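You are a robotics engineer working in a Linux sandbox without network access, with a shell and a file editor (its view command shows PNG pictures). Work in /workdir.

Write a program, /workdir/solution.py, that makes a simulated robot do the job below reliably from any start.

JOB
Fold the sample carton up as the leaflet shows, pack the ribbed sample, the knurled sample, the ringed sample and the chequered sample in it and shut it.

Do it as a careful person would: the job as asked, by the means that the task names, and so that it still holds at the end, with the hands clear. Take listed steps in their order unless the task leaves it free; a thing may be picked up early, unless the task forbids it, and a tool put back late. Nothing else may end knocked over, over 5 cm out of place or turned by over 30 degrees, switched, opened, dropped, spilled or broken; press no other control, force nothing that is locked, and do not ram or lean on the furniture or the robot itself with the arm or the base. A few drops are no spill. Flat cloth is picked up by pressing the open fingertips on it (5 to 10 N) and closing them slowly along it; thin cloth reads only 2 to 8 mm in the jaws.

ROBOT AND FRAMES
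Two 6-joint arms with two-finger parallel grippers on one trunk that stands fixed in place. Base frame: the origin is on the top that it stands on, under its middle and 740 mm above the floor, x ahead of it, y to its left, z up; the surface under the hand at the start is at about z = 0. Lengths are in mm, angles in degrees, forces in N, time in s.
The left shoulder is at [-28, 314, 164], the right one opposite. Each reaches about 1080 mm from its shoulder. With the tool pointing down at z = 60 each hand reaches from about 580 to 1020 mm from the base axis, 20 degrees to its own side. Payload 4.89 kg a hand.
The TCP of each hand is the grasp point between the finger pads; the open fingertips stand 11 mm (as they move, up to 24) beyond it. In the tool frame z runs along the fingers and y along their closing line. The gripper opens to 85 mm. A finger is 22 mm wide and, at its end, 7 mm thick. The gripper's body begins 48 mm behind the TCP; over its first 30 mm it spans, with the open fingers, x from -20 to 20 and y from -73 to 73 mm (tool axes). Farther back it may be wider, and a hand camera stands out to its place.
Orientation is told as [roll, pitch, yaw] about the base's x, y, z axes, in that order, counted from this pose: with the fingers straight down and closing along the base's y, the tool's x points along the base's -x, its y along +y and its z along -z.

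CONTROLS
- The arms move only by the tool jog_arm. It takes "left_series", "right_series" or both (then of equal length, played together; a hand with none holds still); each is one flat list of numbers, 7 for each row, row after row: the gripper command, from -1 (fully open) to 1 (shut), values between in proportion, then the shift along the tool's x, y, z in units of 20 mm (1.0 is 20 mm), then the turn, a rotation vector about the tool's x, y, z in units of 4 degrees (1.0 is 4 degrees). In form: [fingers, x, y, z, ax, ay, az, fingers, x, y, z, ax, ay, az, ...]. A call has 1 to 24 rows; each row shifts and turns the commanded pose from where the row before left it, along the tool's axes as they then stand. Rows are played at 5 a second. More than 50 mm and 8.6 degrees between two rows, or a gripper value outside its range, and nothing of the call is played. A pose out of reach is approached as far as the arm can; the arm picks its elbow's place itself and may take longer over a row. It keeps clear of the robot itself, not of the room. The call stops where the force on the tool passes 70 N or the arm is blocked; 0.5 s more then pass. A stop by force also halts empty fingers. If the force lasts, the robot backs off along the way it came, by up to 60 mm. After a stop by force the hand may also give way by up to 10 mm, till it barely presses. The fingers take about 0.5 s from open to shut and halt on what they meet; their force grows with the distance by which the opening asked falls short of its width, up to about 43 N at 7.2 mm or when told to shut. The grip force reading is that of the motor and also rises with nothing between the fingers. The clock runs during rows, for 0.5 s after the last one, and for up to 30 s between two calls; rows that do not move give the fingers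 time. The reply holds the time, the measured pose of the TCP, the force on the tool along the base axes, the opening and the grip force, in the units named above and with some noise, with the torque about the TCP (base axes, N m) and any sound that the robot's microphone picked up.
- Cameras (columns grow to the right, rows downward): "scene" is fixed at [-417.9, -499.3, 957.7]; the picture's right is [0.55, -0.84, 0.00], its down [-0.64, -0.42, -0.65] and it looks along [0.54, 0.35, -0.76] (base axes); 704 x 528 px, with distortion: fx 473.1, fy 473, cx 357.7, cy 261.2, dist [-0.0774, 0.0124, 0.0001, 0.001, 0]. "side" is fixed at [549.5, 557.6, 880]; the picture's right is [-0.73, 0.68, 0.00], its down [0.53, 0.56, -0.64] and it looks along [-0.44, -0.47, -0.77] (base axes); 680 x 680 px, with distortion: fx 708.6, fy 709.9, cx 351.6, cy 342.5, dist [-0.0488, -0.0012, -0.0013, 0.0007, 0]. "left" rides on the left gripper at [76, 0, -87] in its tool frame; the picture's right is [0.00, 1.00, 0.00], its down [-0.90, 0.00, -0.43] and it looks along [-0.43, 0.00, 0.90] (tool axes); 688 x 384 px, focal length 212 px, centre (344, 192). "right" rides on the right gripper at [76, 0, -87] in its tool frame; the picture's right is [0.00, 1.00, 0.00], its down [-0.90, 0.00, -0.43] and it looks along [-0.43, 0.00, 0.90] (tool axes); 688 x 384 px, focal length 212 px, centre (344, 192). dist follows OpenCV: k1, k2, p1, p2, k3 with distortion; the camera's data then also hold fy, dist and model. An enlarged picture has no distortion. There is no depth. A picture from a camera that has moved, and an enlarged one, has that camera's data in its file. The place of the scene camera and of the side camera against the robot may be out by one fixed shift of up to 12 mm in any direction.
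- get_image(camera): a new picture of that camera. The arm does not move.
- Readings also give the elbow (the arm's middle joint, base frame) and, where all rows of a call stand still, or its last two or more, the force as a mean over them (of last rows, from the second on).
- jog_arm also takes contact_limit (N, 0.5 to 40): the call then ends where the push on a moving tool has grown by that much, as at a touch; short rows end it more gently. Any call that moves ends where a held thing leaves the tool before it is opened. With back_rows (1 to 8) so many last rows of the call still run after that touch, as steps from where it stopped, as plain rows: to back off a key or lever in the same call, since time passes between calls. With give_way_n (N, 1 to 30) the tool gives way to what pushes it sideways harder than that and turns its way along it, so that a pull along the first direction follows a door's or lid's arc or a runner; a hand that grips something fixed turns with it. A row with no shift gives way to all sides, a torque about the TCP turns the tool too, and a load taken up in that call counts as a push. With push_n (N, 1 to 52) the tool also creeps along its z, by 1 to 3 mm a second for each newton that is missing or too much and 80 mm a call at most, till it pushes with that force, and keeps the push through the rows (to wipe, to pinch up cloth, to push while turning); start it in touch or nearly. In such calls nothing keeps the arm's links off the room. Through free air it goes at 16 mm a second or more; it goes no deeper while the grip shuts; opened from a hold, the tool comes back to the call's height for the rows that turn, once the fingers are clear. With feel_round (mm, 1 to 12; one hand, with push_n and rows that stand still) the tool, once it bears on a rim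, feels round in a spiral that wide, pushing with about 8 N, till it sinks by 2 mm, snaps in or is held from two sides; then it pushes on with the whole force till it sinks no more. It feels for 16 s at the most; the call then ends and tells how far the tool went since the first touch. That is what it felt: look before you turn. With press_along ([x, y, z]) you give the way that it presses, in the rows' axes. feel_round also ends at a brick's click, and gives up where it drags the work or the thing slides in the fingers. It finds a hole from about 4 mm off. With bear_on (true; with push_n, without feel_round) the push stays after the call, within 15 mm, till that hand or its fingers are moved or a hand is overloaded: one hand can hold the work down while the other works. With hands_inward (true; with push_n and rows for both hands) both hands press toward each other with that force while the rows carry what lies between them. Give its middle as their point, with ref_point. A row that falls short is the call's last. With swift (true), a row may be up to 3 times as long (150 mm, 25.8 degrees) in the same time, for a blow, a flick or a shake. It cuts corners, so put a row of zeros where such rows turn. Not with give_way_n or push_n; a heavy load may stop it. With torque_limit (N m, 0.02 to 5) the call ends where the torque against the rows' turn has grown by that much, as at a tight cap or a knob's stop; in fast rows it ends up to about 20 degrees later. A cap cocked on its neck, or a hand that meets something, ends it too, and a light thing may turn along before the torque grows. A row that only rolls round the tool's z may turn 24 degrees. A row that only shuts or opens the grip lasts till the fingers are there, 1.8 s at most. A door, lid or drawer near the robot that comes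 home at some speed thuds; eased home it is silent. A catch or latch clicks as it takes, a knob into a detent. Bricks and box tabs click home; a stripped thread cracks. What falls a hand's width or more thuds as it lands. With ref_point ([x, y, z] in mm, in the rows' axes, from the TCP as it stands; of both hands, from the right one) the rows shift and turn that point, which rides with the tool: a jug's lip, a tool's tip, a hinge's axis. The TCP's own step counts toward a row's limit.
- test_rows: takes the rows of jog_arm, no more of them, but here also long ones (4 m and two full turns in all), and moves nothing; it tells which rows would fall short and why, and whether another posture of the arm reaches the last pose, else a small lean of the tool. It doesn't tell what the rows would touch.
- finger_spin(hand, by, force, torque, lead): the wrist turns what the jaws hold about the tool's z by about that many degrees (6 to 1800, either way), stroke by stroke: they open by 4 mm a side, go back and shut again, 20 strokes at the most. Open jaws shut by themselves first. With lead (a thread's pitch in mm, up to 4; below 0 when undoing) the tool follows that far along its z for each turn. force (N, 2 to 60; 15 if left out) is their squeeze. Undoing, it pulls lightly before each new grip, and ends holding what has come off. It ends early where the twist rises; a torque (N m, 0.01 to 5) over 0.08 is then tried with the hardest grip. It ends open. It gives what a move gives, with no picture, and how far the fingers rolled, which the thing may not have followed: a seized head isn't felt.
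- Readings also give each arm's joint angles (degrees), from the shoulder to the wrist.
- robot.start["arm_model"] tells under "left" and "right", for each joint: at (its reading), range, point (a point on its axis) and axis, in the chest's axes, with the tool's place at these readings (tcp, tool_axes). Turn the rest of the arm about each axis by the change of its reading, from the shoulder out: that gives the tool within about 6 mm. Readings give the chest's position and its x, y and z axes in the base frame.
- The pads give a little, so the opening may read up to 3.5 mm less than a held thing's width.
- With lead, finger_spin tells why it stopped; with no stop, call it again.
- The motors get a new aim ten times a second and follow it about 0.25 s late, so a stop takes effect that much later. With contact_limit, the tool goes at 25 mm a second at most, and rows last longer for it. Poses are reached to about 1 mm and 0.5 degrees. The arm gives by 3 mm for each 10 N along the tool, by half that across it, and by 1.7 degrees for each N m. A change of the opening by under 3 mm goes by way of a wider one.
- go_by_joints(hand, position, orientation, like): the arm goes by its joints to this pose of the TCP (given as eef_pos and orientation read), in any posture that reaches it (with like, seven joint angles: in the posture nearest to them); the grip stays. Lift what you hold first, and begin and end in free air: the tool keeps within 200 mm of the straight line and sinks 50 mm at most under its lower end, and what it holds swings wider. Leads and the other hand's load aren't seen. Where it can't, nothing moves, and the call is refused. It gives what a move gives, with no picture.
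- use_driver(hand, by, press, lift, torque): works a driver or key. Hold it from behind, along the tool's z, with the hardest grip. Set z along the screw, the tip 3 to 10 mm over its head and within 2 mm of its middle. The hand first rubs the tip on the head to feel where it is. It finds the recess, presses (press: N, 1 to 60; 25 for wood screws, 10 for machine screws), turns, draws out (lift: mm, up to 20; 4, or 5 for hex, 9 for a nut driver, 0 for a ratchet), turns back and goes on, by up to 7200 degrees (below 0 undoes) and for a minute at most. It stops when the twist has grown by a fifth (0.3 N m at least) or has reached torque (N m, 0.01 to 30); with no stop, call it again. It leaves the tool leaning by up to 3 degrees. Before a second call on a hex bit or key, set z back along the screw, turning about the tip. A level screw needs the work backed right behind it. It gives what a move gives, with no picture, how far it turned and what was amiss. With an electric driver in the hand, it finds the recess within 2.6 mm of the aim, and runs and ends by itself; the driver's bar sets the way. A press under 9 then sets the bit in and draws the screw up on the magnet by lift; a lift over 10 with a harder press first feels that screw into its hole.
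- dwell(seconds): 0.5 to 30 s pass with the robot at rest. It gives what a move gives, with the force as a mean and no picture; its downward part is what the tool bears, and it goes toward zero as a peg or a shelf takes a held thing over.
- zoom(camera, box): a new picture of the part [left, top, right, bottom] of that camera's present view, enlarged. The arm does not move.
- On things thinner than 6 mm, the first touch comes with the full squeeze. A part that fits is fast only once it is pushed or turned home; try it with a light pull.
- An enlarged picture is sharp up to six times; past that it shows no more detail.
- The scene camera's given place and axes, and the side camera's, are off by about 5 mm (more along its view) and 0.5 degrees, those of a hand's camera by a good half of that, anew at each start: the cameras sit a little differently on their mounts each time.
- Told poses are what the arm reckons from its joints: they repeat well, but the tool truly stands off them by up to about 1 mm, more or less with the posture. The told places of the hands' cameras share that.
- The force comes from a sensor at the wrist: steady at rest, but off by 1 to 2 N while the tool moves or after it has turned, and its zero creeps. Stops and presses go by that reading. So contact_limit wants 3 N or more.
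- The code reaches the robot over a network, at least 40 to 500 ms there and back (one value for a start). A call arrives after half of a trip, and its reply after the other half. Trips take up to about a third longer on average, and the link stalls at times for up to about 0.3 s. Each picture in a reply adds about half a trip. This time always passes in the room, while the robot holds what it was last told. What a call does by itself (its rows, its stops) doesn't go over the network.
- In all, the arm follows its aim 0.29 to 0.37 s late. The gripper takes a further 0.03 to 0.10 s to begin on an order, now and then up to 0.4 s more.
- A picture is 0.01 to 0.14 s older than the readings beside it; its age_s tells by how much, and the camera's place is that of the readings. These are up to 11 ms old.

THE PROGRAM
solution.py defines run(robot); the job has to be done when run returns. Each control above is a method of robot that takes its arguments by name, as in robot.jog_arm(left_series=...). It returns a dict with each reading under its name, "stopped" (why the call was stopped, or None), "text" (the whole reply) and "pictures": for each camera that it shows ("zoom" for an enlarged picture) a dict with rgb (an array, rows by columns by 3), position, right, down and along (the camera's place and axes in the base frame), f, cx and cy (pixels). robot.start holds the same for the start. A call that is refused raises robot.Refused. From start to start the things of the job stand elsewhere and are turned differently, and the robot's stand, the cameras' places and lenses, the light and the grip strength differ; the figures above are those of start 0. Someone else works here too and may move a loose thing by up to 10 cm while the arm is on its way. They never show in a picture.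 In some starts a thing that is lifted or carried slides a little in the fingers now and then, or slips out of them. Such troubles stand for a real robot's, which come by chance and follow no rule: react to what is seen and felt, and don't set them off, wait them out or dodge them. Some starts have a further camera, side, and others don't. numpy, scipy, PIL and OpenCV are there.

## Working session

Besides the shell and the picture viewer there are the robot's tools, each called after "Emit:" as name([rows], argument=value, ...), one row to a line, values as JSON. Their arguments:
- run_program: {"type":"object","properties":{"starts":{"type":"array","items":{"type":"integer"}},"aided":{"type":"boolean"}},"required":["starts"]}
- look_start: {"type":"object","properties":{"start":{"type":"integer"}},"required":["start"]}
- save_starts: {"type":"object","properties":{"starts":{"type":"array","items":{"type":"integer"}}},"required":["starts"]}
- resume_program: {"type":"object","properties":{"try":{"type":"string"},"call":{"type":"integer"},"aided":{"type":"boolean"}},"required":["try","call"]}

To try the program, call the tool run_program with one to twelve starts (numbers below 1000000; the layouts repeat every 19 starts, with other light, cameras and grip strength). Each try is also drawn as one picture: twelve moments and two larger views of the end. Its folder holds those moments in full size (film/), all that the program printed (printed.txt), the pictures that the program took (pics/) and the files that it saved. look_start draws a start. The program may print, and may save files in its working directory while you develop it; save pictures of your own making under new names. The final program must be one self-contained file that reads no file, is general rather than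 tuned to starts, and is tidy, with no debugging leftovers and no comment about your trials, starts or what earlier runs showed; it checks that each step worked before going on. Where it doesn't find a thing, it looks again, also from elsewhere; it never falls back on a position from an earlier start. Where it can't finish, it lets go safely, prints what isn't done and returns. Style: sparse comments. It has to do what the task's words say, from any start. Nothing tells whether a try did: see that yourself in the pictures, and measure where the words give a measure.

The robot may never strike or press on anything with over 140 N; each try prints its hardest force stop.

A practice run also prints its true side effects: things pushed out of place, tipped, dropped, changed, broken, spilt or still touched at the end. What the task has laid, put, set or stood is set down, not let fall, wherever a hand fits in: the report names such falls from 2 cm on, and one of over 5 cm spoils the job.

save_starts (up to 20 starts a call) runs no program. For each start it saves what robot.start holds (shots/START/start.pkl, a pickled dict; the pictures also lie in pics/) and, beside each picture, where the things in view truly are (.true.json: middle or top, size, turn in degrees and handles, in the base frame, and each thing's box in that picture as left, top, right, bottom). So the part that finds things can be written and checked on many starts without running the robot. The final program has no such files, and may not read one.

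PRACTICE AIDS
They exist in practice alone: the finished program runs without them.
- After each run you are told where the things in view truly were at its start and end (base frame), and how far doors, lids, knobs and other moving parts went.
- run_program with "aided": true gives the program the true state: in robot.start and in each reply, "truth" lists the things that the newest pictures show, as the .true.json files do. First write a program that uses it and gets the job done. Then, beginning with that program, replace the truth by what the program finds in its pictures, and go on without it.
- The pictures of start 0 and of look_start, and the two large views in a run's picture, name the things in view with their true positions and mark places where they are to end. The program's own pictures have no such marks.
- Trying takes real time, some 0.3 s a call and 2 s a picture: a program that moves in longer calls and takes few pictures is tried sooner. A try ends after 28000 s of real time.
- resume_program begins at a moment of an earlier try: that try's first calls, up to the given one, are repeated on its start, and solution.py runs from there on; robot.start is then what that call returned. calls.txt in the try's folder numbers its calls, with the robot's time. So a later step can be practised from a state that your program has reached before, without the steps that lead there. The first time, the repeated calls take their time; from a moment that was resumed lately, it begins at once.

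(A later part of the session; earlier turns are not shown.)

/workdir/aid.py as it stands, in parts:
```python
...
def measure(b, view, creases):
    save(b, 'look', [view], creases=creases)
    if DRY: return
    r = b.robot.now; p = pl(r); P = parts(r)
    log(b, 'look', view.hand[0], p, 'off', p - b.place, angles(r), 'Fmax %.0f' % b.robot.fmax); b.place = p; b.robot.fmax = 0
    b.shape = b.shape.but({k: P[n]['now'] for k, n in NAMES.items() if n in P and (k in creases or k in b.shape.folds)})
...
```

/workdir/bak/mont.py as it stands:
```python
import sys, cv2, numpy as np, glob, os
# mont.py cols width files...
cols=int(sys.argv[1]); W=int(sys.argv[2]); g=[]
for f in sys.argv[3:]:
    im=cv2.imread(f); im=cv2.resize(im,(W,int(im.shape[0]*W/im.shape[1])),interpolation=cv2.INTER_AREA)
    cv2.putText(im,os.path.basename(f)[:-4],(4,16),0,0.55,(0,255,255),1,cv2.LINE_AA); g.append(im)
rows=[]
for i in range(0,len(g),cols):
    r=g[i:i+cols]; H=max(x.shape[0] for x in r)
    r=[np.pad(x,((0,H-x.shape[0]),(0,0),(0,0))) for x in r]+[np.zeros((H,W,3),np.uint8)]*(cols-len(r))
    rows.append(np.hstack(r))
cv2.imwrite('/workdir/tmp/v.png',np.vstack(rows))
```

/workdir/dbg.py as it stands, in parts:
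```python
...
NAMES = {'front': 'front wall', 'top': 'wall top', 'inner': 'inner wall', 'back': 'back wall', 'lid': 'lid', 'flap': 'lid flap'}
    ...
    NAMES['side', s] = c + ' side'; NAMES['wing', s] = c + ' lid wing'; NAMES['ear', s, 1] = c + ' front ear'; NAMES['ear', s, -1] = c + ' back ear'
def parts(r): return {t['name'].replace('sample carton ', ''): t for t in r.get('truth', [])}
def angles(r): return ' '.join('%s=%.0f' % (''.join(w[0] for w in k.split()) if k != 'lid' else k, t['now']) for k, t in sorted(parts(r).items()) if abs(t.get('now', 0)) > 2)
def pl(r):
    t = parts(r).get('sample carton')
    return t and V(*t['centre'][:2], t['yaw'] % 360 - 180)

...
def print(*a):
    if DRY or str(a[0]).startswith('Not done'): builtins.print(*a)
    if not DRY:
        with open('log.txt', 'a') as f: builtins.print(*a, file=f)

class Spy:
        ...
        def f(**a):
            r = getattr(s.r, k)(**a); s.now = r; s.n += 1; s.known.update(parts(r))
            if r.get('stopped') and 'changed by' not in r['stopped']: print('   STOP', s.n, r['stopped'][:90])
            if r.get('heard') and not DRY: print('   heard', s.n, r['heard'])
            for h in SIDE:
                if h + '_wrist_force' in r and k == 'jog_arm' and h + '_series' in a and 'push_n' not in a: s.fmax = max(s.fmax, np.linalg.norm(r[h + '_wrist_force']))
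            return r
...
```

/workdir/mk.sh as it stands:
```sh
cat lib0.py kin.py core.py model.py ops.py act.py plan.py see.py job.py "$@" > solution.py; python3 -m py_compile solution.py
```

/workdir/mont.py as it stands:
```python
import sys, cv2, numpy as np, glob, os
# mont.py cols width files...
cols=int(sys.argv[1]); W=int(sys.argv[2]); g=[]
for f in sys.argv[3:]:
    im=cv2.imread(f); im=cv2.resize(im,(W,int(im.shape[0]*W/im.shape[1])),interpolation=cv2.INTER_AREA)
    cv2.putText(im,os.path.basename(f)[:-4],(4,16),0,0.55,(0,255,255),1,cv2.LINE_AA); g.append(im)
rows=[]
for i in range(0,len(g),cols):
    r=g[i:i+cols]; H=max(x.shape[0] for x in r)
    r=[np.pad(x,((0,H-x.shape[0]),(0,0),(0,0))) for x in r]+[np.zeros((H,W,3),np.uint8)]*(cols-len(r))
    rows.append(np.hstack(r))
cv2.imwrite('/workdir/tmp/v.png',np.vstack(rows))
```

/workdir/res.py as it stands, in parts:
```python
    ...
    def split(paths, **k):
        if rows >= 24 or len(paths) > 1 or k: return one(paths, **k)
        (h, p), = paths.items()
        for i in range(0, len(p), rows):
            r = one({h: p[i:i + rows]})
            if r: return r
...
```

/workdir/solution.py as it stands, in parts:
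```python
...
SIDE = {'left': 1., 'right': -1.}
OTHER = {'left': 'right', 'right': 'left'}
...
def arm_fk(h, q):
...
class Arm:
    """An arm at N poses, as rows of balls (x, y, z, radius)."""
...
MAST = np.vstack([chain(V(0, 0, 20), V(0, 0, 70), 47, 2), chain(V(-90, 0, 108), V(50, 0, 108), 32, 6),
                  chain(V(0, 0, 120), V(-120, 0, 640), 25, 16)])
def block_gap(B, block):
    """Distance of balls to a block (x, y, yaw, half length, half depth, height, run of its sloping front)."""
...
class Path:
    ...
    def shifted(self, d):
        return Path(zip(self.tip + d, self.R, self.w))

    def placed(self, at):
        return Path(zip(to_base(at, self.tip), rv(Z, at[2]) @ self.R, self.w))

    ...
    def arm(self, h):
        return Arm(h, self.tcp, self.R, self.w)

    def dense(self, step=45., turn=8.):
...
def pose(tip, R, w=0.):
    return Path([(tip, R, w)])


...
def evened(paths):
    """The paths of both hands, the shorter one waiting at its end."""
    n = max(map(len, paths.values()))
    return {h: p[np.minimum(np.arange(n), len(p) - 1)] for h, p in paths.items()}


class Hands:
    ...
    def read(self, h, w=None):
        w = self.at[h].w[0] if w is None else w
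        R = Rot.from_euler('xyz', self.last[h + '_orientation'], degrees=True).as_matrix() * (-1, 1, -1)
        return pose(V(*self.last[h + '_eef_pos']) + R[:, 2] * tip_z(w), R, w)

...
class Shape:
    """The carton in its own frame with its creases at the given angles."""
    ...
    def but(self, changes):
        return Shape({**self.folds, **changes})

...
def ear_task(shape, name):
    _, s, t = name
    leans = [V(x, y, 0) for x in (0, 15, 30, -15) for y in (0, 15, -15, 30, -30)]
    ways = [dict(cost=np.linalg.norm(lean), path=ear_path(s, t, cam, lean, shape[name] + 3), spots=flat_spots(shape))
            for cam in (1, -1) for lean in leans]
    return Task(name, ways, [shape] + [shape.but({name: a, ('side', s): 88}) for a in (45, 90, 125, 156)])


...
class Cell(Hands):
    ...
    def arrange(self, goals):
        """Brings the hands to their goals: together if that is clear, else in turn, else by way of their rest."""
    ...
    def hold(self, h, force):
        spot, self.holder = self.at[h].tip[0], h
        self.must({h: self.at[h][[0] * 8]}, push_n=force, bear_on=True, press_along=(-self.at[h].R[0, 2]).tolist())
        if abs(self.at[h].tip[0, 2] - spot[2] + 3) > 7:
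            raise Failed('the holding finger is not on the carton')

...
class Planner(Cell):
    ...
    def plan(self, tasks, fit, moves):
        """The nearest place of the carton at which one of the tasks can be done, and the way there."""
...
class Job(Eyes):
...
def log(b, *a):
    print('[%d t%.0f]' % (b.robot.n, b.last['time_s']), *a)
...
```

```bash
cd /workdir && sh mk.sh dbg.py aid.py && cat > tmp/d7.py <<'E'
import sys,pickle,glob; sys.path.insert(0,'.')
import solution as S
from solution import *
import builtins; print=builtins.print
S.DRY=True
np.set_printoptions(precision=0,suppress=True,linewidth=200)
def which(a,b):
    d=np.linalg.norm(a[:,None,:3]-b[None,:,:3],axis=-1)-a[:,None,3]-b[None,:,3]; i=np.unravel_index(d.argmin(),d.shape); return '%4.0f(%d,%d)'%(d.min(),*i)
def load(f):
    d=pickle.load(open(f,'rb')); b=Job.__new__(Job); b.place=d['place']; b.shape=Shape(d['folds']); b.blocks=d['blocks']; b.tried=Counter(); b.samples=d['samples']; b.setbacks=0; b.holder=b.loaded=None
    b.at={h:pose(*a) for h,a in d['views'][0]['at'].items()}; b.last={'time_s':0}; b.robot=type('R',(),{'n':0})
    S.measure.__globals__['DRY']=False
    P={t['name'].replace('sample carton ',''):t for t in d['views'][0]['truth']}; b.place=pl({'truth':d['views'][0]['truth']})
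    b.shape=b.shape.but({k:P[n]['now'] for k,n in NAMES.items() if n in P and k in b.shape.folds}); S.DRY=True
    return b
def show(b,paths):
    paths=evened({h:paths.get(h,b.at[h]) for h in SIDE}); A={h:p.arm(h) for h,p in paths.items()}
    for i in range(len(paths['left'])):
        print(i,*[' %s %s q%s mast%s self%s blk%.0f'%(h[0],paths[h].tip[i],A[h].q[i],which(A[h].all[i][7:],MAST),which(A[h].end[i],A[h].root[i]),min(block_gap(A[h].all[i],x) for x in b.blocks)) for h in SIDE],'arms',which(A['left'].all[i],A['right'].all[i]))
if __name__=='__main__':
  if sys.argv[1]=='35':
    b=load('runs/059_start35/d156_look.pkl')
    (task,W,way,hold,_),route=b.plan([ear_task(b.shape,('ear',-1,1))],b.fit,1)
    def must(paths,**k):
        show(b,{h:(b.at[h]+p).dense() for h,p in paths.items()})
        for h,p in paths.items(): b.at[h]=p[-1]
    b.must=must; b.read=lambda h:b.at[h]
    b.arrange({W:way['path'][0].placed(b.place).shifted(Z*62),OTHER[W]:hold.placed(b.place).shifted(Z*64.5)})
  else:
    b=load('runs/059_start37/d183_look.pkl')
    (task,W,way,hold,_),route=b.plan([ear_task(b.shape,('ear',-1,1))],b.fit,1)
    print(hold.tip)
    show(b,{W:way['path'].placed(b.place).dense()[:24],OTHER[W]:hold.placed(b.place)})
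E
python3 tmp/d7.py 35; python3 tmp/d7.py 37
```

```text
[0 t0] plan ('ear', -1, 1) right [167. 177. -64.] cost 0 room 21 legs 1 cpu 0
0  l [127.  90. 207.] q[ 56. -17. 119.  93.  92.  -8.] mast  94(33,12) self 211(25,8) blk244  r [ 400. -540.  310.] q[-41. -22. 109.  88.  90. -42.] mast 154(8,20) self 262(3,12) blk63 arms  172(33,15)
1  l [127.  90. 207.] q[ 56. -17. 119.  93.  92.  -8.] mast  94(33,12) self 211(25,8) blk244  r [ 400. -540.  310.] q[-41. -22. 109.  88.  90. -42.] mast 154(8,20) self 262(3,12) blk63 arms  172(33,15)
2  l [123.  90. 202.] q[ 58. -17. 120.  94.  92. -11.] mast  89(33,12) self 211(25,8) blk247  r [ 422. -529.  323.] q[-38. -19. 106.  87.  90. -44.] mast 167(8,20) self 268(3,12) blk63 arms  183(33,15)
3  l [120.  90. 198.] q[ 59. -17. 121.  95.  93. -14.] mast  85(33,12) self 211(25,8) blk245  r [ 443. -519.  335.] q[-34. -16. 102.  86.  90. -46.] mast 180(8,20) self 275(3,12) blk63 arms  193(33,15)
4  l [117.  90. 194.] q[ 60. -17. 122.  96.  94. -18.] mast  81(33,12) self 212(25,8) blk249  r [ 465. -507.  347.] q[-31. -14.  99.  85.  90. -48.] mast 193(8,20) self 279(3,13) blk63 arms  202(33,15)
5  l [113.  90. 189.] q[ 61. -17. 122.  97.  94. -21.] mast  78(33,12) self 211(25,5) blk246  r [ 486. -494.  358.] q[-28. -11.  95.  84.  90. -51.] mast 207(8,20) self 282(3,13) blk63 arms  210(33,12)
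6  l [110.  91. 185.] q[ 62. -17. 123.  98.  95. -25.] mast  76(33,12) self 210(25,5) blk247  r [ 506. -479.  368.] q[-25.  -8.  91.  83.  90. -54.] mast 219(8,20) self 283(3,14) blk63 arms  214(33,12)
7  l [107.  91. 181.] q[ 63. -17. 124.  99.  96. -28.] mast  75(33,12) self 209(25,5) blk246  r [ 526. -464.  379.] q[-22.  -5.  87.  82.  90. -56.] mast 217(0,7) self 283(3,14) blk63 arms  219(33,12)
8  l [103.  91. 177.] q[ 64. -17. 125. 100.  96. -32.] mast  75(33,12) self 209(25,5) blk245  r [ 544. -447.  387.] q[-19.  -3.  83.  81.  90. -59.] mast 215(0,7) self 283(3,14) blk63 arms  223(33,12)
9  l [100.  92. 173.] q[ 65. -17. 125. 102.  97. -35.] mast  76(33,12) self 209(25,4) blk243  r [ 563. -430.  396.] q[-17.  -0.  80.  80.  90. -62.] mast 214(0,7) self 283(3,14) blk63 arms  228(33,11)
10  l [ 97.  92. 169.] q[ 66. -17. 126. 103.  98. -38.] mast  67(44,12) self 208(3,10) blk238  r [ 579. -411.  403.] q[-14.   2.  76.  78.  90. -65.] mast 212(0,7) self 283(3,14) blk63 arms  231(51,8)
11  l [ 93.  93. 165.] q[ 67. -17. 127. 104.  99. -42.] mast  59(44,12) self 205(3,10) blk234  r [ 596. -392.  410.] q[-12.   5.  72.  77.  90. -68.] mast 211(0,7) self 283(3,14) blk63 arms  232(51,6)
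12  l [ 90.  94. 161.] q[ 69. -17. 128. 105.  99. -45.] mast  51(44,12) self 202(3,9) blk230  r [ 609. -370.  415.] q[ -9.   7.  69.  76.  90. -72.] mast 209(0,7) self 283(3,14) blk63 arms  232(51,6)
13  l [ 87.  94. 157.] q[ 70. -17. 128. 106. 100. -49.] mast  44(44,12) self 199(3,9) blk226  r [ 623. -349.  419.] q[ -7.  10.  65.  75.  90. -75.] mast 208(0,7) self 283(3,14) blk63 arms  232(51,6)
14  l [ 83.  95. 154.] q[ 71. -17. 129. 107. 101. -52.] mast  37(44,12) self 195(3,9) blk221  r [ 634. -325.  422.] q[ -4.  12.  62.  74.  90. -78.] mast 207(0,7) self 283(3,14) blk63 arms  234(51,6)
15  l [ 80.  96. 150.] q[ 72. -17. 130. 108. 101. -56.] mast  32(44,12) self 192(3,9) blk222  r [ 645. -302.  424.] q[ -2.  14.  59.  73.  90. -81.] mast 205(0,7) self 283(3,14) blk63 arms  235(51,6)
16  l [ 77.  97. 147.] q[ 73. -17. 131. 109. 102. -59.] mast  28(44,12) self 188(3,9) blk226  r [ 652. -277.  424.] q[  1.  16.  56.  73.  90. -85.] mast 204(0,7) self 283(3,14) blk63 arms  238(51,6)
17  l [ 74.  98. 143.] q[ 74. -17. 131. 110. 103. -62.] mast  25(44,12) self 185(3,9) blk230  r [ 659. -252.  424.] q[  3.  18.  53.  72.  90. -88.] mast 203(0,7) self 283(3,14) blk63 arms  240(45,6)
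18  l [ 70.  99. 140.] q[ 75. -17. 132. 111. 103. -66.] mast  24(44,12) self 181(3,9) blk230  r [ 662. -225.  422.] q[  6.  20.  51.  72.  90. -91.] mast 202(0,10) self 283(3,14) blk63 arms  238(45,6)
19  l [ 67. 100. 136.] q[ 76. -17. 133. 113. 104. -69.] mast  25(44,12) self 178(3,9) blk230  r [ 665. -198.  419.] q[  8.  22.  49.  71.  90. -94.] mast 201(0,10) self 283(3,14) blk63 arms  237(45,6)
20  l [ 64. 101. 133.] q[ 77. -17. 134. 114. 105. -73.] mast  26(44,11) self 174(3,9) blk230  r [ 664. -171.  415.] q[ 11.  23.  48.  71.  90. -97.] mast 199(0,10) self 283(3,14) blk63 arms  237(45,6)
21  l [ 61. 102. 130.] q[ 79. -17. 134. 115. 106. -76.] mast  26(26,16) self 171(3,9) blk230  r [ 663. -143.  410.] q[  13.   25.   47.   72.   90. -101.] mast 198(0,10) self 283(3,14) blk63 arms  238(45,6)
22  l [ 58. 104. 127.] q[ 80. -17. 135. 116. 106. -80.] mast  25(26,16) self 167(3,9) blk231  r [ 658. -114.  402.] q[  16.   26.   47.   72.   90. -104.] mast 197(0,10) self 283(3,14) blk63 arms  239(45,6)
23  l [ 54. 105. 124.] q[ 81. -17. 136. 117. 107. -83.] mast  25(25,15) self 164(3,9) blk233  r [652. -86. 394.] q[  18.   27.   46.   73.   90. -107.] mast 197(0,10) self 283(3,14) blk63 arms  241(45,6)
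24  l [ 51. 107. 121.] q[ 82. -17. 137. 118. 108. -86.] mast  26(25,15) self 160(3,9) blk234  r [642. -57. 384.] q[  21.   27.   47.   74.   90. -110.] mast 196(1,11) self 283(3,14) blk63 arms  244(45,6)
25  l [ 48. 108. 118.] q[ 83. -17. 137. 119. 108. -90.] mast  28(25,15) self 157(3,9) blk237  r [632. -28. 374.] q[  23.   28.   47.   75.   90. -113.] mast 195(1,11) self 283(3,14) blk63 arms  248(45,6)
26  l [ 45. 110. 116.] q[ 84. -17. 138. 120. 109. -93.] mast  25(38,10) self 153(3,8) blk239  r [617.   1. 362.] q[  26.   29.   48.   77.   90. -116.] mast 193(2,13) self 283(3,14) blk63 arms  253(45,6)
27  l [ 42. 112. 113.] q[ 85. -17. 139. 121. 110. -97.] mast  23(38,10) self 149(3,8) blk242  r [602.  30. 350.] q[  29.   29.   49.   78.   90. -119.] mast 190(2,13) self 283(3,14) blk63 arms  257(45,8)
28  l [ 39. 113. 111.] q[  86.  -17.  140.  122.  111. -100.] mast  23(38,10) self 145(3,8) blk246  r [583.  58. 335.] q[  31.   29.   51.   80.   90. -122.] mast 187(2,13) self 283(3,14) blk63 arms  262(45,8)
29  l [ 36. 115. 108.] q[  87.  -17.  140.  124.  111. -104.] mast  24(38,10) self 141(3,8) blk249  r [564.  87. 320.] q[  34.   30.   52.   82.   90. -125.] mast 183(3,14) self 283(3,14) blk49 arms  267(45,8)
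30  l [ 33. 117. 106.] q[  88.  -17.  141.  125.  112. -107.] mast  28(38,10) self 137(3,8) blk254  r [540. 114. 304.] q[  37.   30.   54.   85.   90. -127.] mast 178(3,14) self 283(3,14) blk32 arms  268(52,10)
31  l [ 31. 119. 103.] q[  90.  -17.  142.  126.  113. -110.] mast  33(38,10) self 133(3,8) blk258  r [516. 141. 287.] q[  40.   31.   56.   87.   90. -130.] mast 172(4,15) self 283(3,14) blk16 arms  265(52,11)
32  l [ 28. 121. 101.] q[  91.  -17.  143.  127.  113. -114.] mast  39(38,10) self 128(3,8) blk263  r [487. 167. 268.] q[  43.   31.   58.   89.   90. -133.] mast 166(4,15) self 283(3,14) blk26 arms  262(52,11)
33  l [ 25. 123.  99.] q[  92.  -17.  144.  128.  114. -117.] mast  45(38,10) self 124(3,8) blk269  r [459. 193. 250.] q[  46.   32.   59.   91.   90. -135.] mast 158(8,18) self 283(3,14) blk44 arms  259(52,11)
34  l [ 22. 126.  97.] q[  93.  -17.  144.  129.  115. -121.] mast  53(38,10) self 120(3,8) blk269  r [427. 216. 230.] q[  50.   33.   61.   94.   90. -138.] mast 144(8,18) self 283(3,14) blk62 arms  257(52,11)
35  l [ 20. 128.  95.] q[  94.  -17.  145.  130.  115. -124.] mast  55(45,11) self 116(3,8) blk268  r [395. 240. 210.] q[  53.   34.   62.   96.   90. -140.] mast 131(8,18) self 283(3,14) blk63 arms  228(26,51)
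36  l [ 17. 130.  93.] q[  95.  -17.  146.  131.  116. -128.] mast  52(45,11) self 112(3,8) blk268  r [371. 254. 196.] q[  55.   35.   63.   98.   90. -142.] mast 121(8,18) self 283(3,14) blk63 arms  207(25,30)
37  l [ 15. 133.  91.] q[  96.  -17.  147.  132.  117. -131.] mast  49(45,11) self 107(3,8) blk269  r [347. 269. 182.] q[  57.   36.   64.   99.   90. -144.] mast 112(8,18) self 283(3,14) blk63 arms  184(25,30)
38  l [ 12. 135.  90.] q[  97.  -17.  147.  133.  118. -134.] mast  47(45,11) self 103(3,8) blk270  r [323. 283. 168.] q[  59.   37.   64.  101.   90. -145.] mast 102(8,18) self 283(3,14) blk63 arms  161(25,30)
39  l [ 10. 138.  88.] q[  98.  -17.  148.  135.  118. -138.] mast  46(45,11) self  99(3,8) blk271  r [297. 295. 153.] q[  61.   37.   65.  102.   90. -147.] mast  92(8,18) self 283(3,14) blk63 arms  137(25,30)
40  l [  8. 140.  87.] q[ 100.  -17.  149.  136.  119. -141.] mast  47(45,11) self  95(3,8) blk273  r [271. 307. 139.] q[  64.   39.   65.  104.   90. -148.] mast  81(8,18) self 283(3,14) blk63 arms  113(25,30)
41  l [  6. 143.  85.] q[ 101.  -18.  150.  137.  120. -145.] mast  49(45,11) self  91(3,8) blk276  r [245. 319. 124.] q[  66.   40.   65.  105.   90. -150.] mast  70(8,18) self 283(3,14) blk63 arms   82(3,39)
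42  l [  6. 143.  74.] q[ 101.  -15.  151.  140.  120. -145.] mast  50(45,11) self  85(3,8) blk276  r [245. 319. 124.] q[  66.   40.   65.  105.   90. -150.] mast  70(8,18) self 283(3,14) blk63 arms   82(3,39)
43  l [  6. 143.  74.] q[ 101.  -15.  151.  140.  120. -145.] mast  50(45,11) self  85(3,8) blk276  r [245. 319. 124.] q[  66.   40.   65.  105.   90. -150.] mast  70(8,18) self 283(3,14) blk63 arms   82(3,39)
[0 t0] plan ('ear', -1, 1) left [122. 137.  30.] cost 34 room 20 legs 1 cpu 0
[[  40. -275.    3.]]
0  l [-32. 212.  62.] q[ 66. -20. 144.  99.  83.  14.] mast  79(25,13) self  53(25,6) blk214  r [294. -81.   3.] q[ 36.   8. 136. 144.  90.   6.] mast 161(45,7) self 164(3,9) blk65 arms  220(33,30)
1  l [-32. 212.  27.] q[ 66. -14. 148. 107.  83.  14.] mast  74(25,12) self  47(25,6) blk214  r [294. -81.   3.] q[ 36.   8. 136. 144.  90.   6.] mast 161(45,7) self 164(3,9) blk65 arms  217(33,30)
2  l [-29. 214.  27.] q[ 66. -14. 147. 107.  83.  13.] mast  74(25,12) self  47(25,6) blk214  r [294. -81.   3.] q[ 36.   8. 136. 144.  90.   6.] mast 161(45,7) self 164(3,9) blk65 arms  215(33,30)
3  l [-24. 217.  27.] q[ 66. -13. 147. 105.  85.  10.] mast  70(25,12) self  49(25,6) blk214  r [294. -81.   3.] q[ 36.   8. 136. 144.  90.   6.] mast 161(45,7) self 164(3,9) blk65 arms  209(33,30)
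4  l [-24. 217.  27.] q[ 66. -13. 147. 105.  85.  10.] mast  70(25,12) self  49(25,6) blk214  r [294. -81.   3.] q[ 36.   8. 136. 144.  90.   6.] mast 161(45,7) self 164(3,9) blk65 arms  209(33,30)
5  l [-21. 220.  27.] q[ 67. -11. 146. 105.  86.   7.] mast  64(26,12) self  52(25,6) blk214  r [294. -81.   3.] q[ 36.   8. 136. 144.  90.   6.] mast 161(45,7) self 164(3,9) blk65 arms  204(33,30)
6  l [-17. 222.  27.] q[ 68. -10. 145. 104.  88.   4.] mast  57(26,12) self  57(25,6) blk213  r [294. -81.   3.] q[ 36.   8. 136. 144.  90.   6.] mast 161(45,7) self 164(3,9) blk65 arms  201(33,30)
7  l [-14. 224.  27.] q[ 69.  -9. 144. 104.  89.   2.] mast  49(26,12) self  61(25,6) blk207  r [294. -81.   3.] q[ 36.   8. 136. 144.  90.   6.] mast 161(45,7) self 164(3,9) blk65 arms  199(33,30)
8  l [-10. 226.  27.] q[ 70.  -8. 143. 103.  91.  -1.] mast  42(26,12) self  66(25,6) blk205  r [294. -81.   3.] q[ 36.   8. 136. 144.  90.   6.] mast 161(45,7) self 164(3,9) blk65 arms  198(33,30)
9  l [ -6. 227.  27.] q[ 71.  -7. 143. 103.  92.  -3.] mast  36(26,12) self  70(25,5) blk205  r [294. -81.   3.] q[ 36.   8. 136. 144.  90.   6.] mast 161(45,7) self 164(3,9) blk65 arms  199(33,30)
10  l [ -1. 229.  27.] q[ 72.  -6. 142. 103.  94.  -6.] mast  30(26,12) self  73(25,5) blk202  r [294. -81.   3.] q[ 36.   8. 136. 144.  90.   6.] mast 161(45,7) self 164(3,9) blk65 arms  200(33,30)
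11  l [  3. 229.  27.] q[ 74.  -6. 142. 103.  95.  -8.] mast  24(26,12) self  75(25,5) blk200  r [294. -81.   3.] q[ 36.   8. 136. 144.  90.   6.] mast 161(45,7) self 164(3,9) blk65 arms  204(33,30)
12  l [  7. 230.  27.] q[ 75.  -6. 142. 104.  97. -11.] mast  20(26,12) self  78(25,5) blk199  r [294. -81.   3.] q[ 36.   8. 136. 144.  90.   6.] mast 161(45,7) self 164(3,9) blk65 arms  207(33,30)
13  l [ 11. 230.  27.] q[ 76.  -6. 142. 104.  99. -13.] mast  17(26,12) self  81(25,5) blk200  r [294. -81.   3.] q[ 36.   8. 136. 144.  90.   6.] mast 161(45,7) self 164(3,9) blk65 arms  212(33,30)
14  l [ 16. 229.  27.] q[ 77.  -6. 142. 105. 100. -16.] mast  15(26,12) self  83(25,5) blk201  r [294. -81.   3.] q[ 36.   8. 136. 144.  90.   6.] mast 161(45,7) self 164(3,9) blk65 arms  218(33,30)
15  l [ 20. 229.  27.] q[ 78.  -6. 143. 106. 102. -19.] mast  16(26,12) self  86(25,5) blk204  r [294. -81.   3.] q[ 36.   8. 136. 144.  90.   6.] mast 161(45,7) self 164(3,9) blk65 arms  224(33,30)
16  l [ 24. 228.  27.] q[ 78.  -6. 143. 107. 103. -22.] mast  17(26,12) self  88(25,4) blk207  r [294. -81.   3.] q[ 36.   8. 136. 144.  90.   6.] mast 161(45,7) self 164(3,9) blk65 arms  231(33,30)
17  l [ 28. 226.  27.] q[ 79.  -7. 144. 108. 104. -25.] mast  21(26,12) self  88(25,4) blk212  r [294. -81.   3.] q[ 36.   8. 136. 144.  90.   6.] mast 161(45,7) self 164(3,9) blk65 arms  238(33,30)
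18  l [ 32. 225.  27.] q[ 80.  -8. 144. 110. 106. -28.] mast  26(26,12) self  89(25,4) blk214  r [294. -81.   3.] q[ 36.   8. 136. 144.  90.   6.] mast 161(45,7) self 164(3,9) blk65 arms  245(33,30)
19  l [ 36. 222.  27.] q[ 80.  -9. 145. 112. 107. -32.] mast  32(26,12) self  90(25,4) blk214  r [294. -81.   3.] q[ 36.   8. 136. 144.  90.   6.] mast 161(45,7) self 164(3,9) blk65 arms  252(33,30)
20  l [ 39. 220.  27.] q[ 80. -10. 146. 114. 107. -36.] mast  39(26,13) self  90(25,4) blk214  r [294. -81.   3.] q[ 36.   8. 136. 144.  90.   6.] mast 161(45,7) self 164(3,9) blk65 arms  252(45,45)
21  l [ 43. 217.  27.] q[ 80. -11. 147. 116. 108. -40.] mast  45(26,13) self  92(25,4) blk214  r [294. -81.   3.] q[ 36.   8. 136. 144.  90.   6.] mast 161(45,7) self 164(3,9) blk65 arms  250(45,45)
22  l [ 46. 215.  27.] q[ 80. -13. 148. 118. 108. -45.] mast  53(26,13) self  93(25,4) blk214  r [294. -81.   3.] q[ 36.   8. 136. 144.  90.   6.] mast 161(45,7) self 164(3,9) blk65 arms  248(45,45)
23  l [ 49. 212.  27.] q[ 79. -14. 150. 121. 108. -50.] mast  60(26,13) self  90(3,8) blk214  r [294. -81.   3.] q[ 36.   8. 136. 144.  90.   6.] mast 161(45,7) self 164(3,9) blk65 arms  247(45,45)
```

```bash
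cd /workdir && ls runs/059_start35/pics | head; ls runs/059_start35/film; ls shots/16/pics; python3 mont.py 3 600 shots/16/pics/000_scene.png shots/2/pics/000_scene.png shots/7/pics/000_scene.png shots/12/pics/000_scene.png shots/5/pics/000_scene.png shots/18/pics/000_scene.png
```

```text
000_left.json
000_left.png
000_right.json
000_right.png
000_scene.json
000_scene.png
000_side.json
000_side.png
004_left.json
004_left.png
00_0s.png
01_40s.png
02_65s.png
03_117s.png
04_167s.png
05_247s.png
06_307s.png
07_442s.png
08_616s.png
09_812s.png
10_907s.png
11_1042s.png
000_left.json
000_left.png
000_left.true.json
000_right.json
000_right.png
000_right.true.json
000_scene.json
000_scene.png
000_scene.true.json
000_side.json
000_side.png
000_side.true.json
```

View /workdir/tmp/v.png

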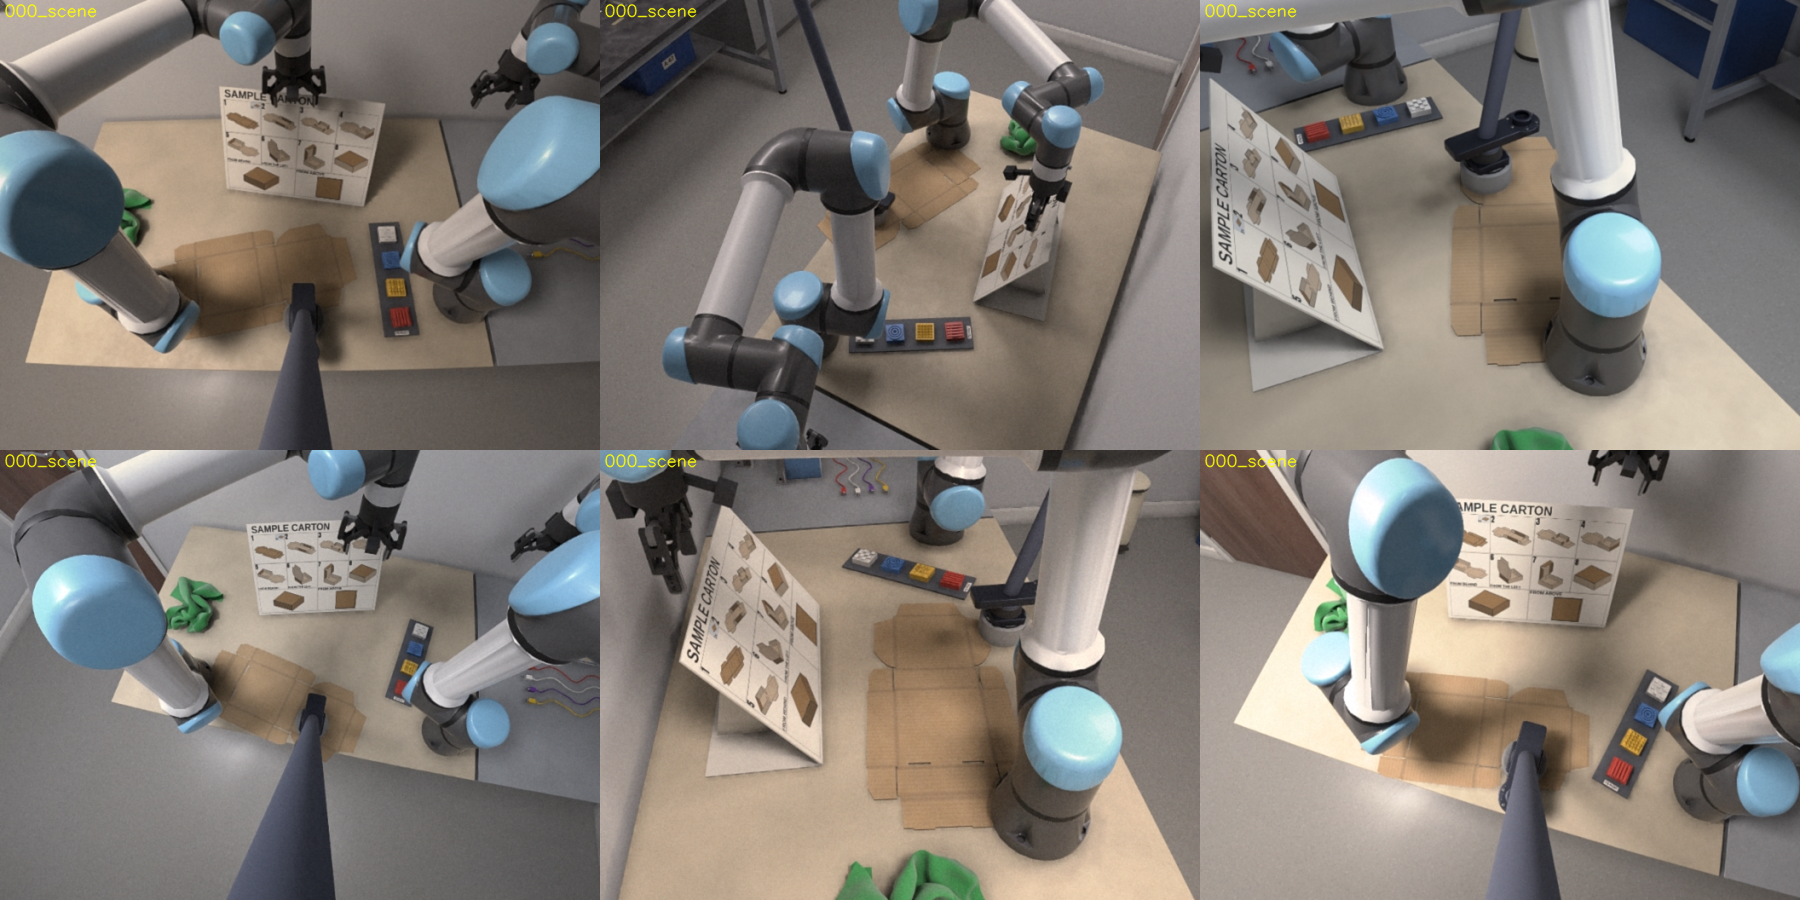

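```bash
cd /workdir && for i in $(seq 0 18); do python3 -c "
import json,os
o='$i '
for c in ('scene','side'):
    f=f'shots/$i/pics/000_{c}.json'
    if os.path.exists(f): o+=c+str([round(x) for x in json.load(open(f))['position']])+' '
print(o)"; done; python3 mont.py 4 450 $(ls shots/{0,1,3,4,6,8,9,10,11,13,14,15,17}/pics/000_side.png 2>/dev/null | head -8) shots/{1,3,4,6}/pics/000_scene.png
```

```text
0 scene[-418, -499, 958] side[550, 558, 880] 
1 scene[130, 815, 636] side[590, 1271, 1242] 
2 scene[583, -890, 1321] side[-449, 243, 937] 
3 scene[420, 55, 1125] side[-841, 613, 678] 
4 scene[563, -722, 1084] side[-230, -266, 1225] 
5 scene[323, 754, 702] side[-40, -37, 1017] 
6 scene[569, 693, 668] side[-218, 950, 842] 
7 scene[404, 719, 733] side[-894, -1383, 1121] 
8 scene[483, -863, 952] side[-265, -276, 1184] 
9 scene[-99, -4, 823] side[453, 716, 768] 
10 scene[464, 726, 698] side[-750, 274, 462] 
11 scene[474, 810, 652] side[-124, -126, 1056] 
12 scene[-104, 12, 821] side[220, 827, 674] 
13 scene[413, 1010, 878] side[-208, -163, 1080] 
14 scene[-430, -590, 840] side[-1217, -1310, 1501] 
15 scene[197, 791, 771] side[-114, -136, 1123] 
16 scene[-94, 0, 827] side[320, 1011, 1009] 
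17 scene[-252, 36, 1448] side[-381, -495, 792] 
18 scene[-101, 17, 824] side[317, 784, 688] 
```

View /workdir/tmp/v.png

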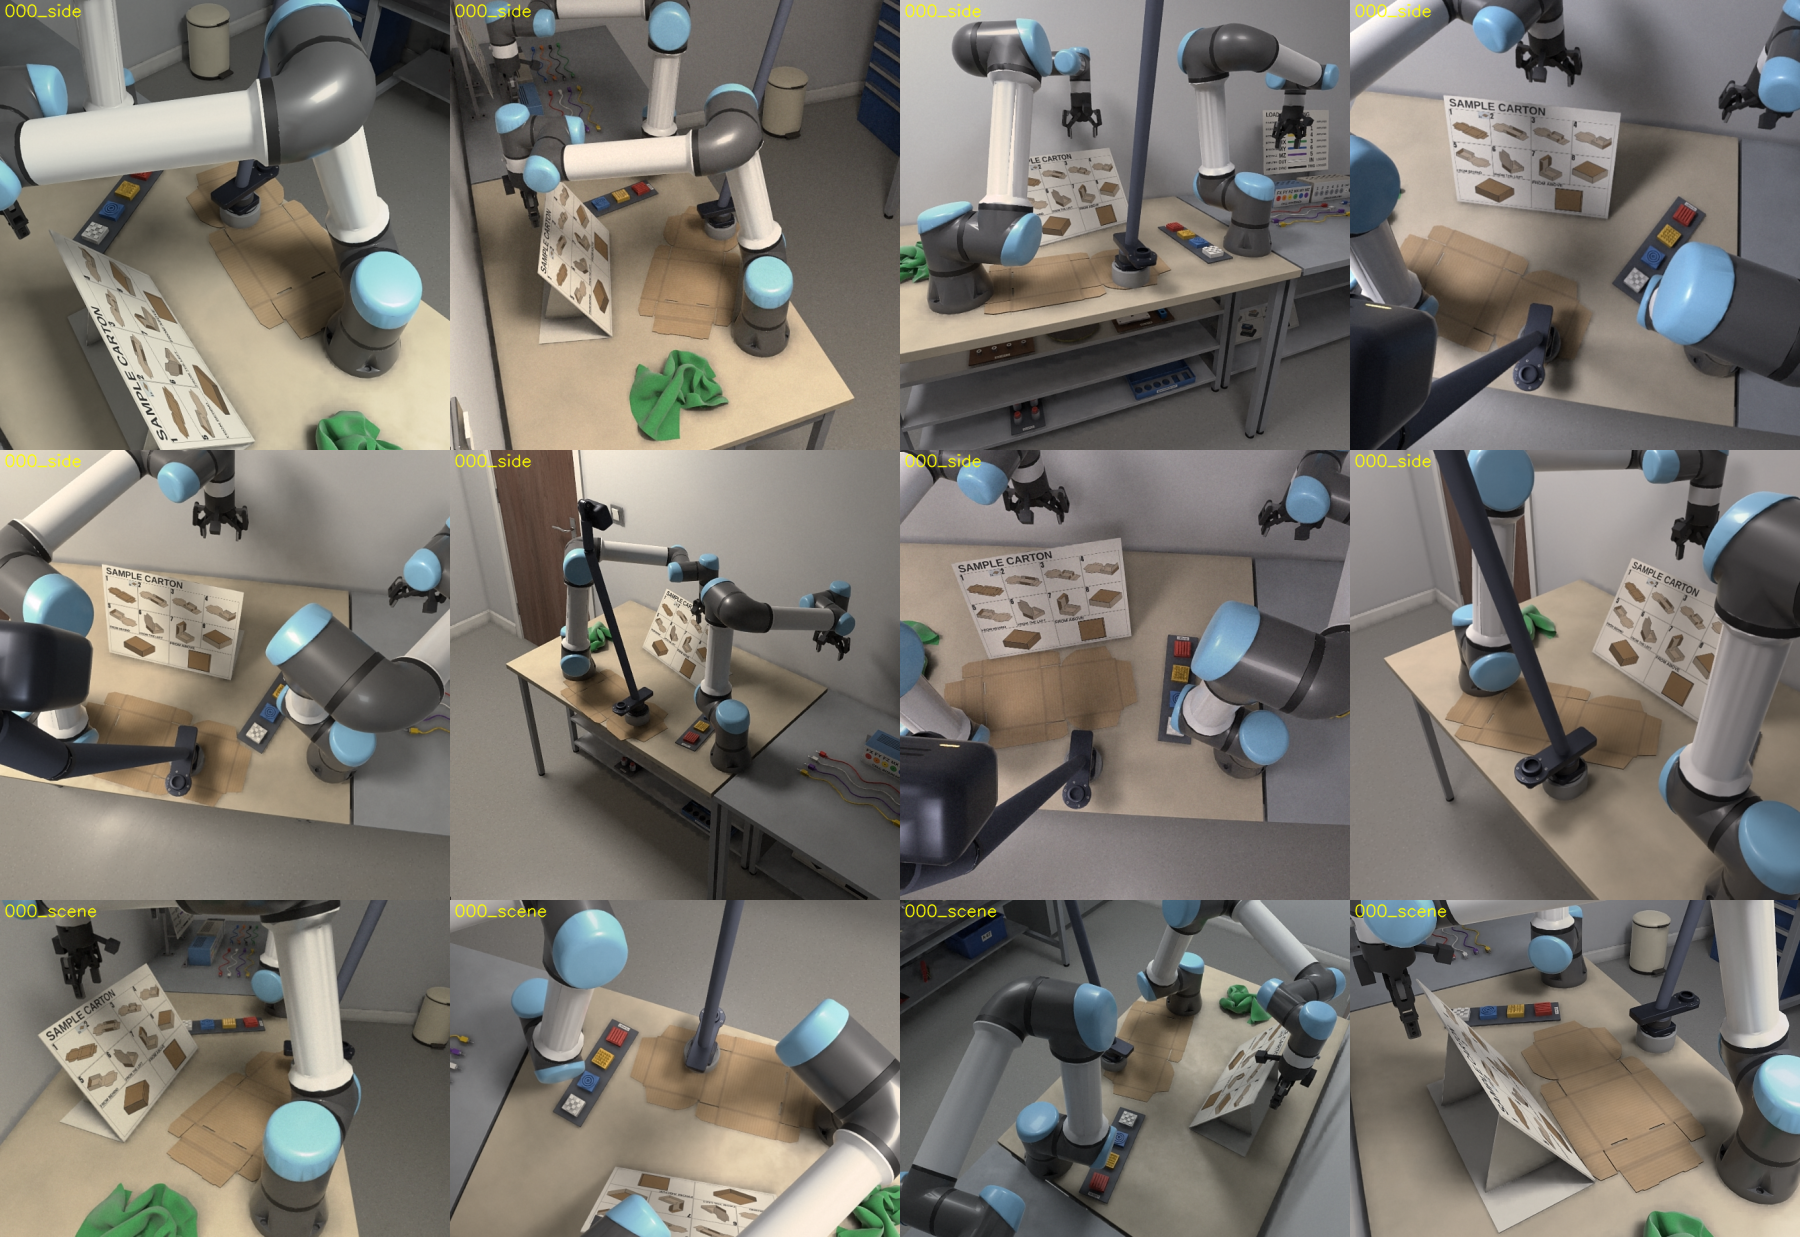

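```bash
cd /workdir && cat > tmp/d8.py <<'E'
import sys,re,glob; sys.path.insert(0,'.')
from solution import *
import builtins; print=builtins.print
np.set_printoptions(precision=0,suppress=True,linewidth=220)
def which(a,b):
    d=np.linalg.norm(a[:,None,:3]-b[None,:,:3],axis=-1)-a[:,None,3]-b[None,:,3]; i=np.unravel_index(d.argmin(),d.shape); return '%4.0f(%d,%d)'%(d.min(),*i), a[i[0]]
n=0
for f in sorted(glob.glob('runs/059_start*/log.txt')):
    L=open(f).read().split('\n')
    for i,l in enumerate(L):
        if 'SHORT' not in l: continue
        nxt=L[i+1]
        if not (nxt.startswith('view') or nxt.startswith('Trying')): continue
        h=re.search(r'the (\w+) arm fell',l)[1]
        a=re.findall(r'array\(\[([^\]]*)\]',l); a=[np.array([float(x) for x in s.split(',')]) for s in a]
        Q={'left':a[1],'right':a[3]}; A={}
        for k in SIDE:
            P,R=arm_fk(k,Q[k][None]); A[k]=Arm(k,P,R)
        m=which(A[h].all[0][7:],MAST)
        print(f[14:16],l.split()[1],nxt[:4],h[0],a[0 if h=='left' else 2],Q[h],'mast',m[0],m[1],'self',which(A[h].end[0],A[h].root[0])[0],'arms',which(A[h].all[0],A[OTHER[h]].all[0])[0])
E
python3 tmp/d8.py | head -50; grep -h SHORT runs/059_start35/log.txt | head -1 | cut -c1-700
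```

```text
31 112 view r [ 504. -378.  274.] [-16. -10. 107.  97.  83. -53.] mast  197(8,20) [  30. -255.  582.   66.] self  267(3,12) arms  344(9,33)
31 185 view r [ 398. -539.  316.] [-41. -22. 109.  87.  90. -41.] mast  153(8,20) [  39. -202.  558.   66.] self  263(3,12) arms  272(15,15)
32 137 Tryi l [-35.  71.  27.] [ 77.  -8. 153. 158.  82. -32.] mast   15(36,1) [-15.  77.  76.  17.] self   69(3,7) arms   95(51,51)
32 259 view l [ 42.  55. 290.] [ 70. -15. 106.  81.  88.  24.] mast   30(33,15) [ 12.   5. 375.  14.] self  260(25,9) arms    8(45,30)
33 17 view r [ 92. 102. 274.] [  75.   -1.  100.  107.   96. -138.] mast   53(23,19) [ 30. -18. 524.  43.] self  277(3,13) arms   21(32,15)
33 18 view r [ 85. 105. 254.] [  76.   -0.  103.  110.   96. -139.] mast   43(23,18) [ 24. -17. 503.  43.] self  274(3,12) arms   23(33,15)
33 229 Tryi r [ 46. 138.  20.] [ 71.  20. 120. 145.  76.  67.] mast   28(33,7) [66. 71. 94. 14.] self  231(3,10) arms   34(51,51)
35 21 view r [103. 104. 258.] [  70.    0.  101.  106.   90. -100.] mast   83(23,18) [ 63. -11. 514.  43.] self  277(3,13) arms   29(33,15)
35 22 view r [103. 104. 258.] [  70.    0.  101.  106.   90. -100.] mast   83(23,18) [ 63. -11. 514.  43.] self  277(3,13) arms   29(33,15)
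35 209 Tryi r [254.  73. 129.] [ 54.   9. 110. 119.  90. -44.] mast  152(38,7) [201.  65. 218.  14.] self  261(3,12) arms  122(51,30)
39 18 view r [147.  62. 217.] [ 69.   2. 103. 103.  99. -71.] mast   89(23,17) [ 77.  -5. 484.  43.] self  273(3,12) arms   40(33,15)
39 19 view r [146.  63. 218.] [ 69.   2. 103. 103.  99. -71.] mast   89(23,18) [ 76.  -4. 485.  43.] self  273(3,12) arms   39(33,15)
39 20 view r [146.  63. 218.] [ 69.   2. 103. 103.  99. -72.] mast   89(23,18) [ 76.  -4. 485.  43.] self  273(3,12) arms   39(33,15)
39 21 view r [146.  63. 218.] [ 69.   2. 103. 103.  99. -72.] mast   89(23,18) [ 76.  -4. 485.  43.] self  273(3,12) arms   39(33,15)
39 22 view r [146.  63. 218.] [ 69.   2. 103. 103.  99. -72.] mast   89(23,18) [ 76.  -4. 485.  43.] self  273(3,12) arms   39(33,15)
39 175 Tryi r [139. 164.  15.] [ 65.  23. 118. 152.  80.  50.] mast   64(45,7) [ 73. 112. 137.  22.] self  238(3,11) arms   33(51,51)
39 241 Tryi r [  94. -172.    2.] [ 50. -20. 159. 139.  90. -25.] mast   88(44,7) [ 105. -130.  129.   23.] self   32(3,7) arms   77(51,51)
44 18 view r [156.  90. 207.] [  70.    3.  106.  112.  100. -110.] mast   80(23,17) [ 73.  -3. 462.  43.] self  269(3,12) arms   42(33,15)
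44 211 Tryi l [ 65. 194.  23.] [ 70. -18. 153. 129. 104.  25.] mast   84(33,1) [ 12. 143.  94.  14.] self   63(25,6) arms   66(51,45)
46 20 view r [ 99.  89. 282.] [  74.   -1.   99.  102.   97. -121.] mast   61(23,19) [ 34. -19. 536.  43.] self  278(3,13) arms   20(32,15)
46 21 view r [100.  91. 282.] [  74.   -1.   99.  103.   96. -114.] mast   63(23,19) [ 37. -20. 536.  43.] self  278(3,13) arms   21(32,15)
46 22 view r [100.  91. 282.] [  74.   -1.   99.  103.   96. -114.] mast   63(23,19) [ 37. -20. 536.  43.] self  278(3,13) arms   22(32,15)
46 23 view r [102.  91. 282.] [  74.   -1.   99.  103.   97. -112.] mast   64(23,19) [ 38. -19. 536.  43.] self  278(3,13) arms   21(32,15)
49 16 view r [166. 124. 211.] [  68.    5.  104.  117.   96. -141.] mast   95(23,17) [ 89.   9. 458.  43.] self  272(3,12) arms   37(40,9)
49 17 view r [166. 125. 211.] [  68.    5.  104.  117.   96. -141.] mast   96(23,17) [ 89.   9. 459.  43.] self  272(3,12) arms   37(40,9)
49 18 view r [166. 125. 211.] [  68.    5.  104.  117.   96. -141.] mast   96(23,17) [ 89.   9. 459.  43.] self  272(3,12) arms   37(40,9)
   SHORT 21 the right arm fell short {'left': (array([399.6, 540.6, 309.6]), array([-41.1, -21.8, 109.4,  87.8,  90.3, -40.9])), 'right': (array([103.3, 104.5, 257.5]), array([ 70.4,   0.2, 100.9, 106. ,  89.7, -99.6]))}  ['right hand out of reach, approached as far as the arm can: row 11 (row 11: the arm would meet the other arm; short by 4.0 mm and 6.0 degrees)', "left joints allow a turn about the tool's z of: [130.0, -210.0]", "right joints allow a turn about the tool's z of: [270.0, -70.0]"]
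```

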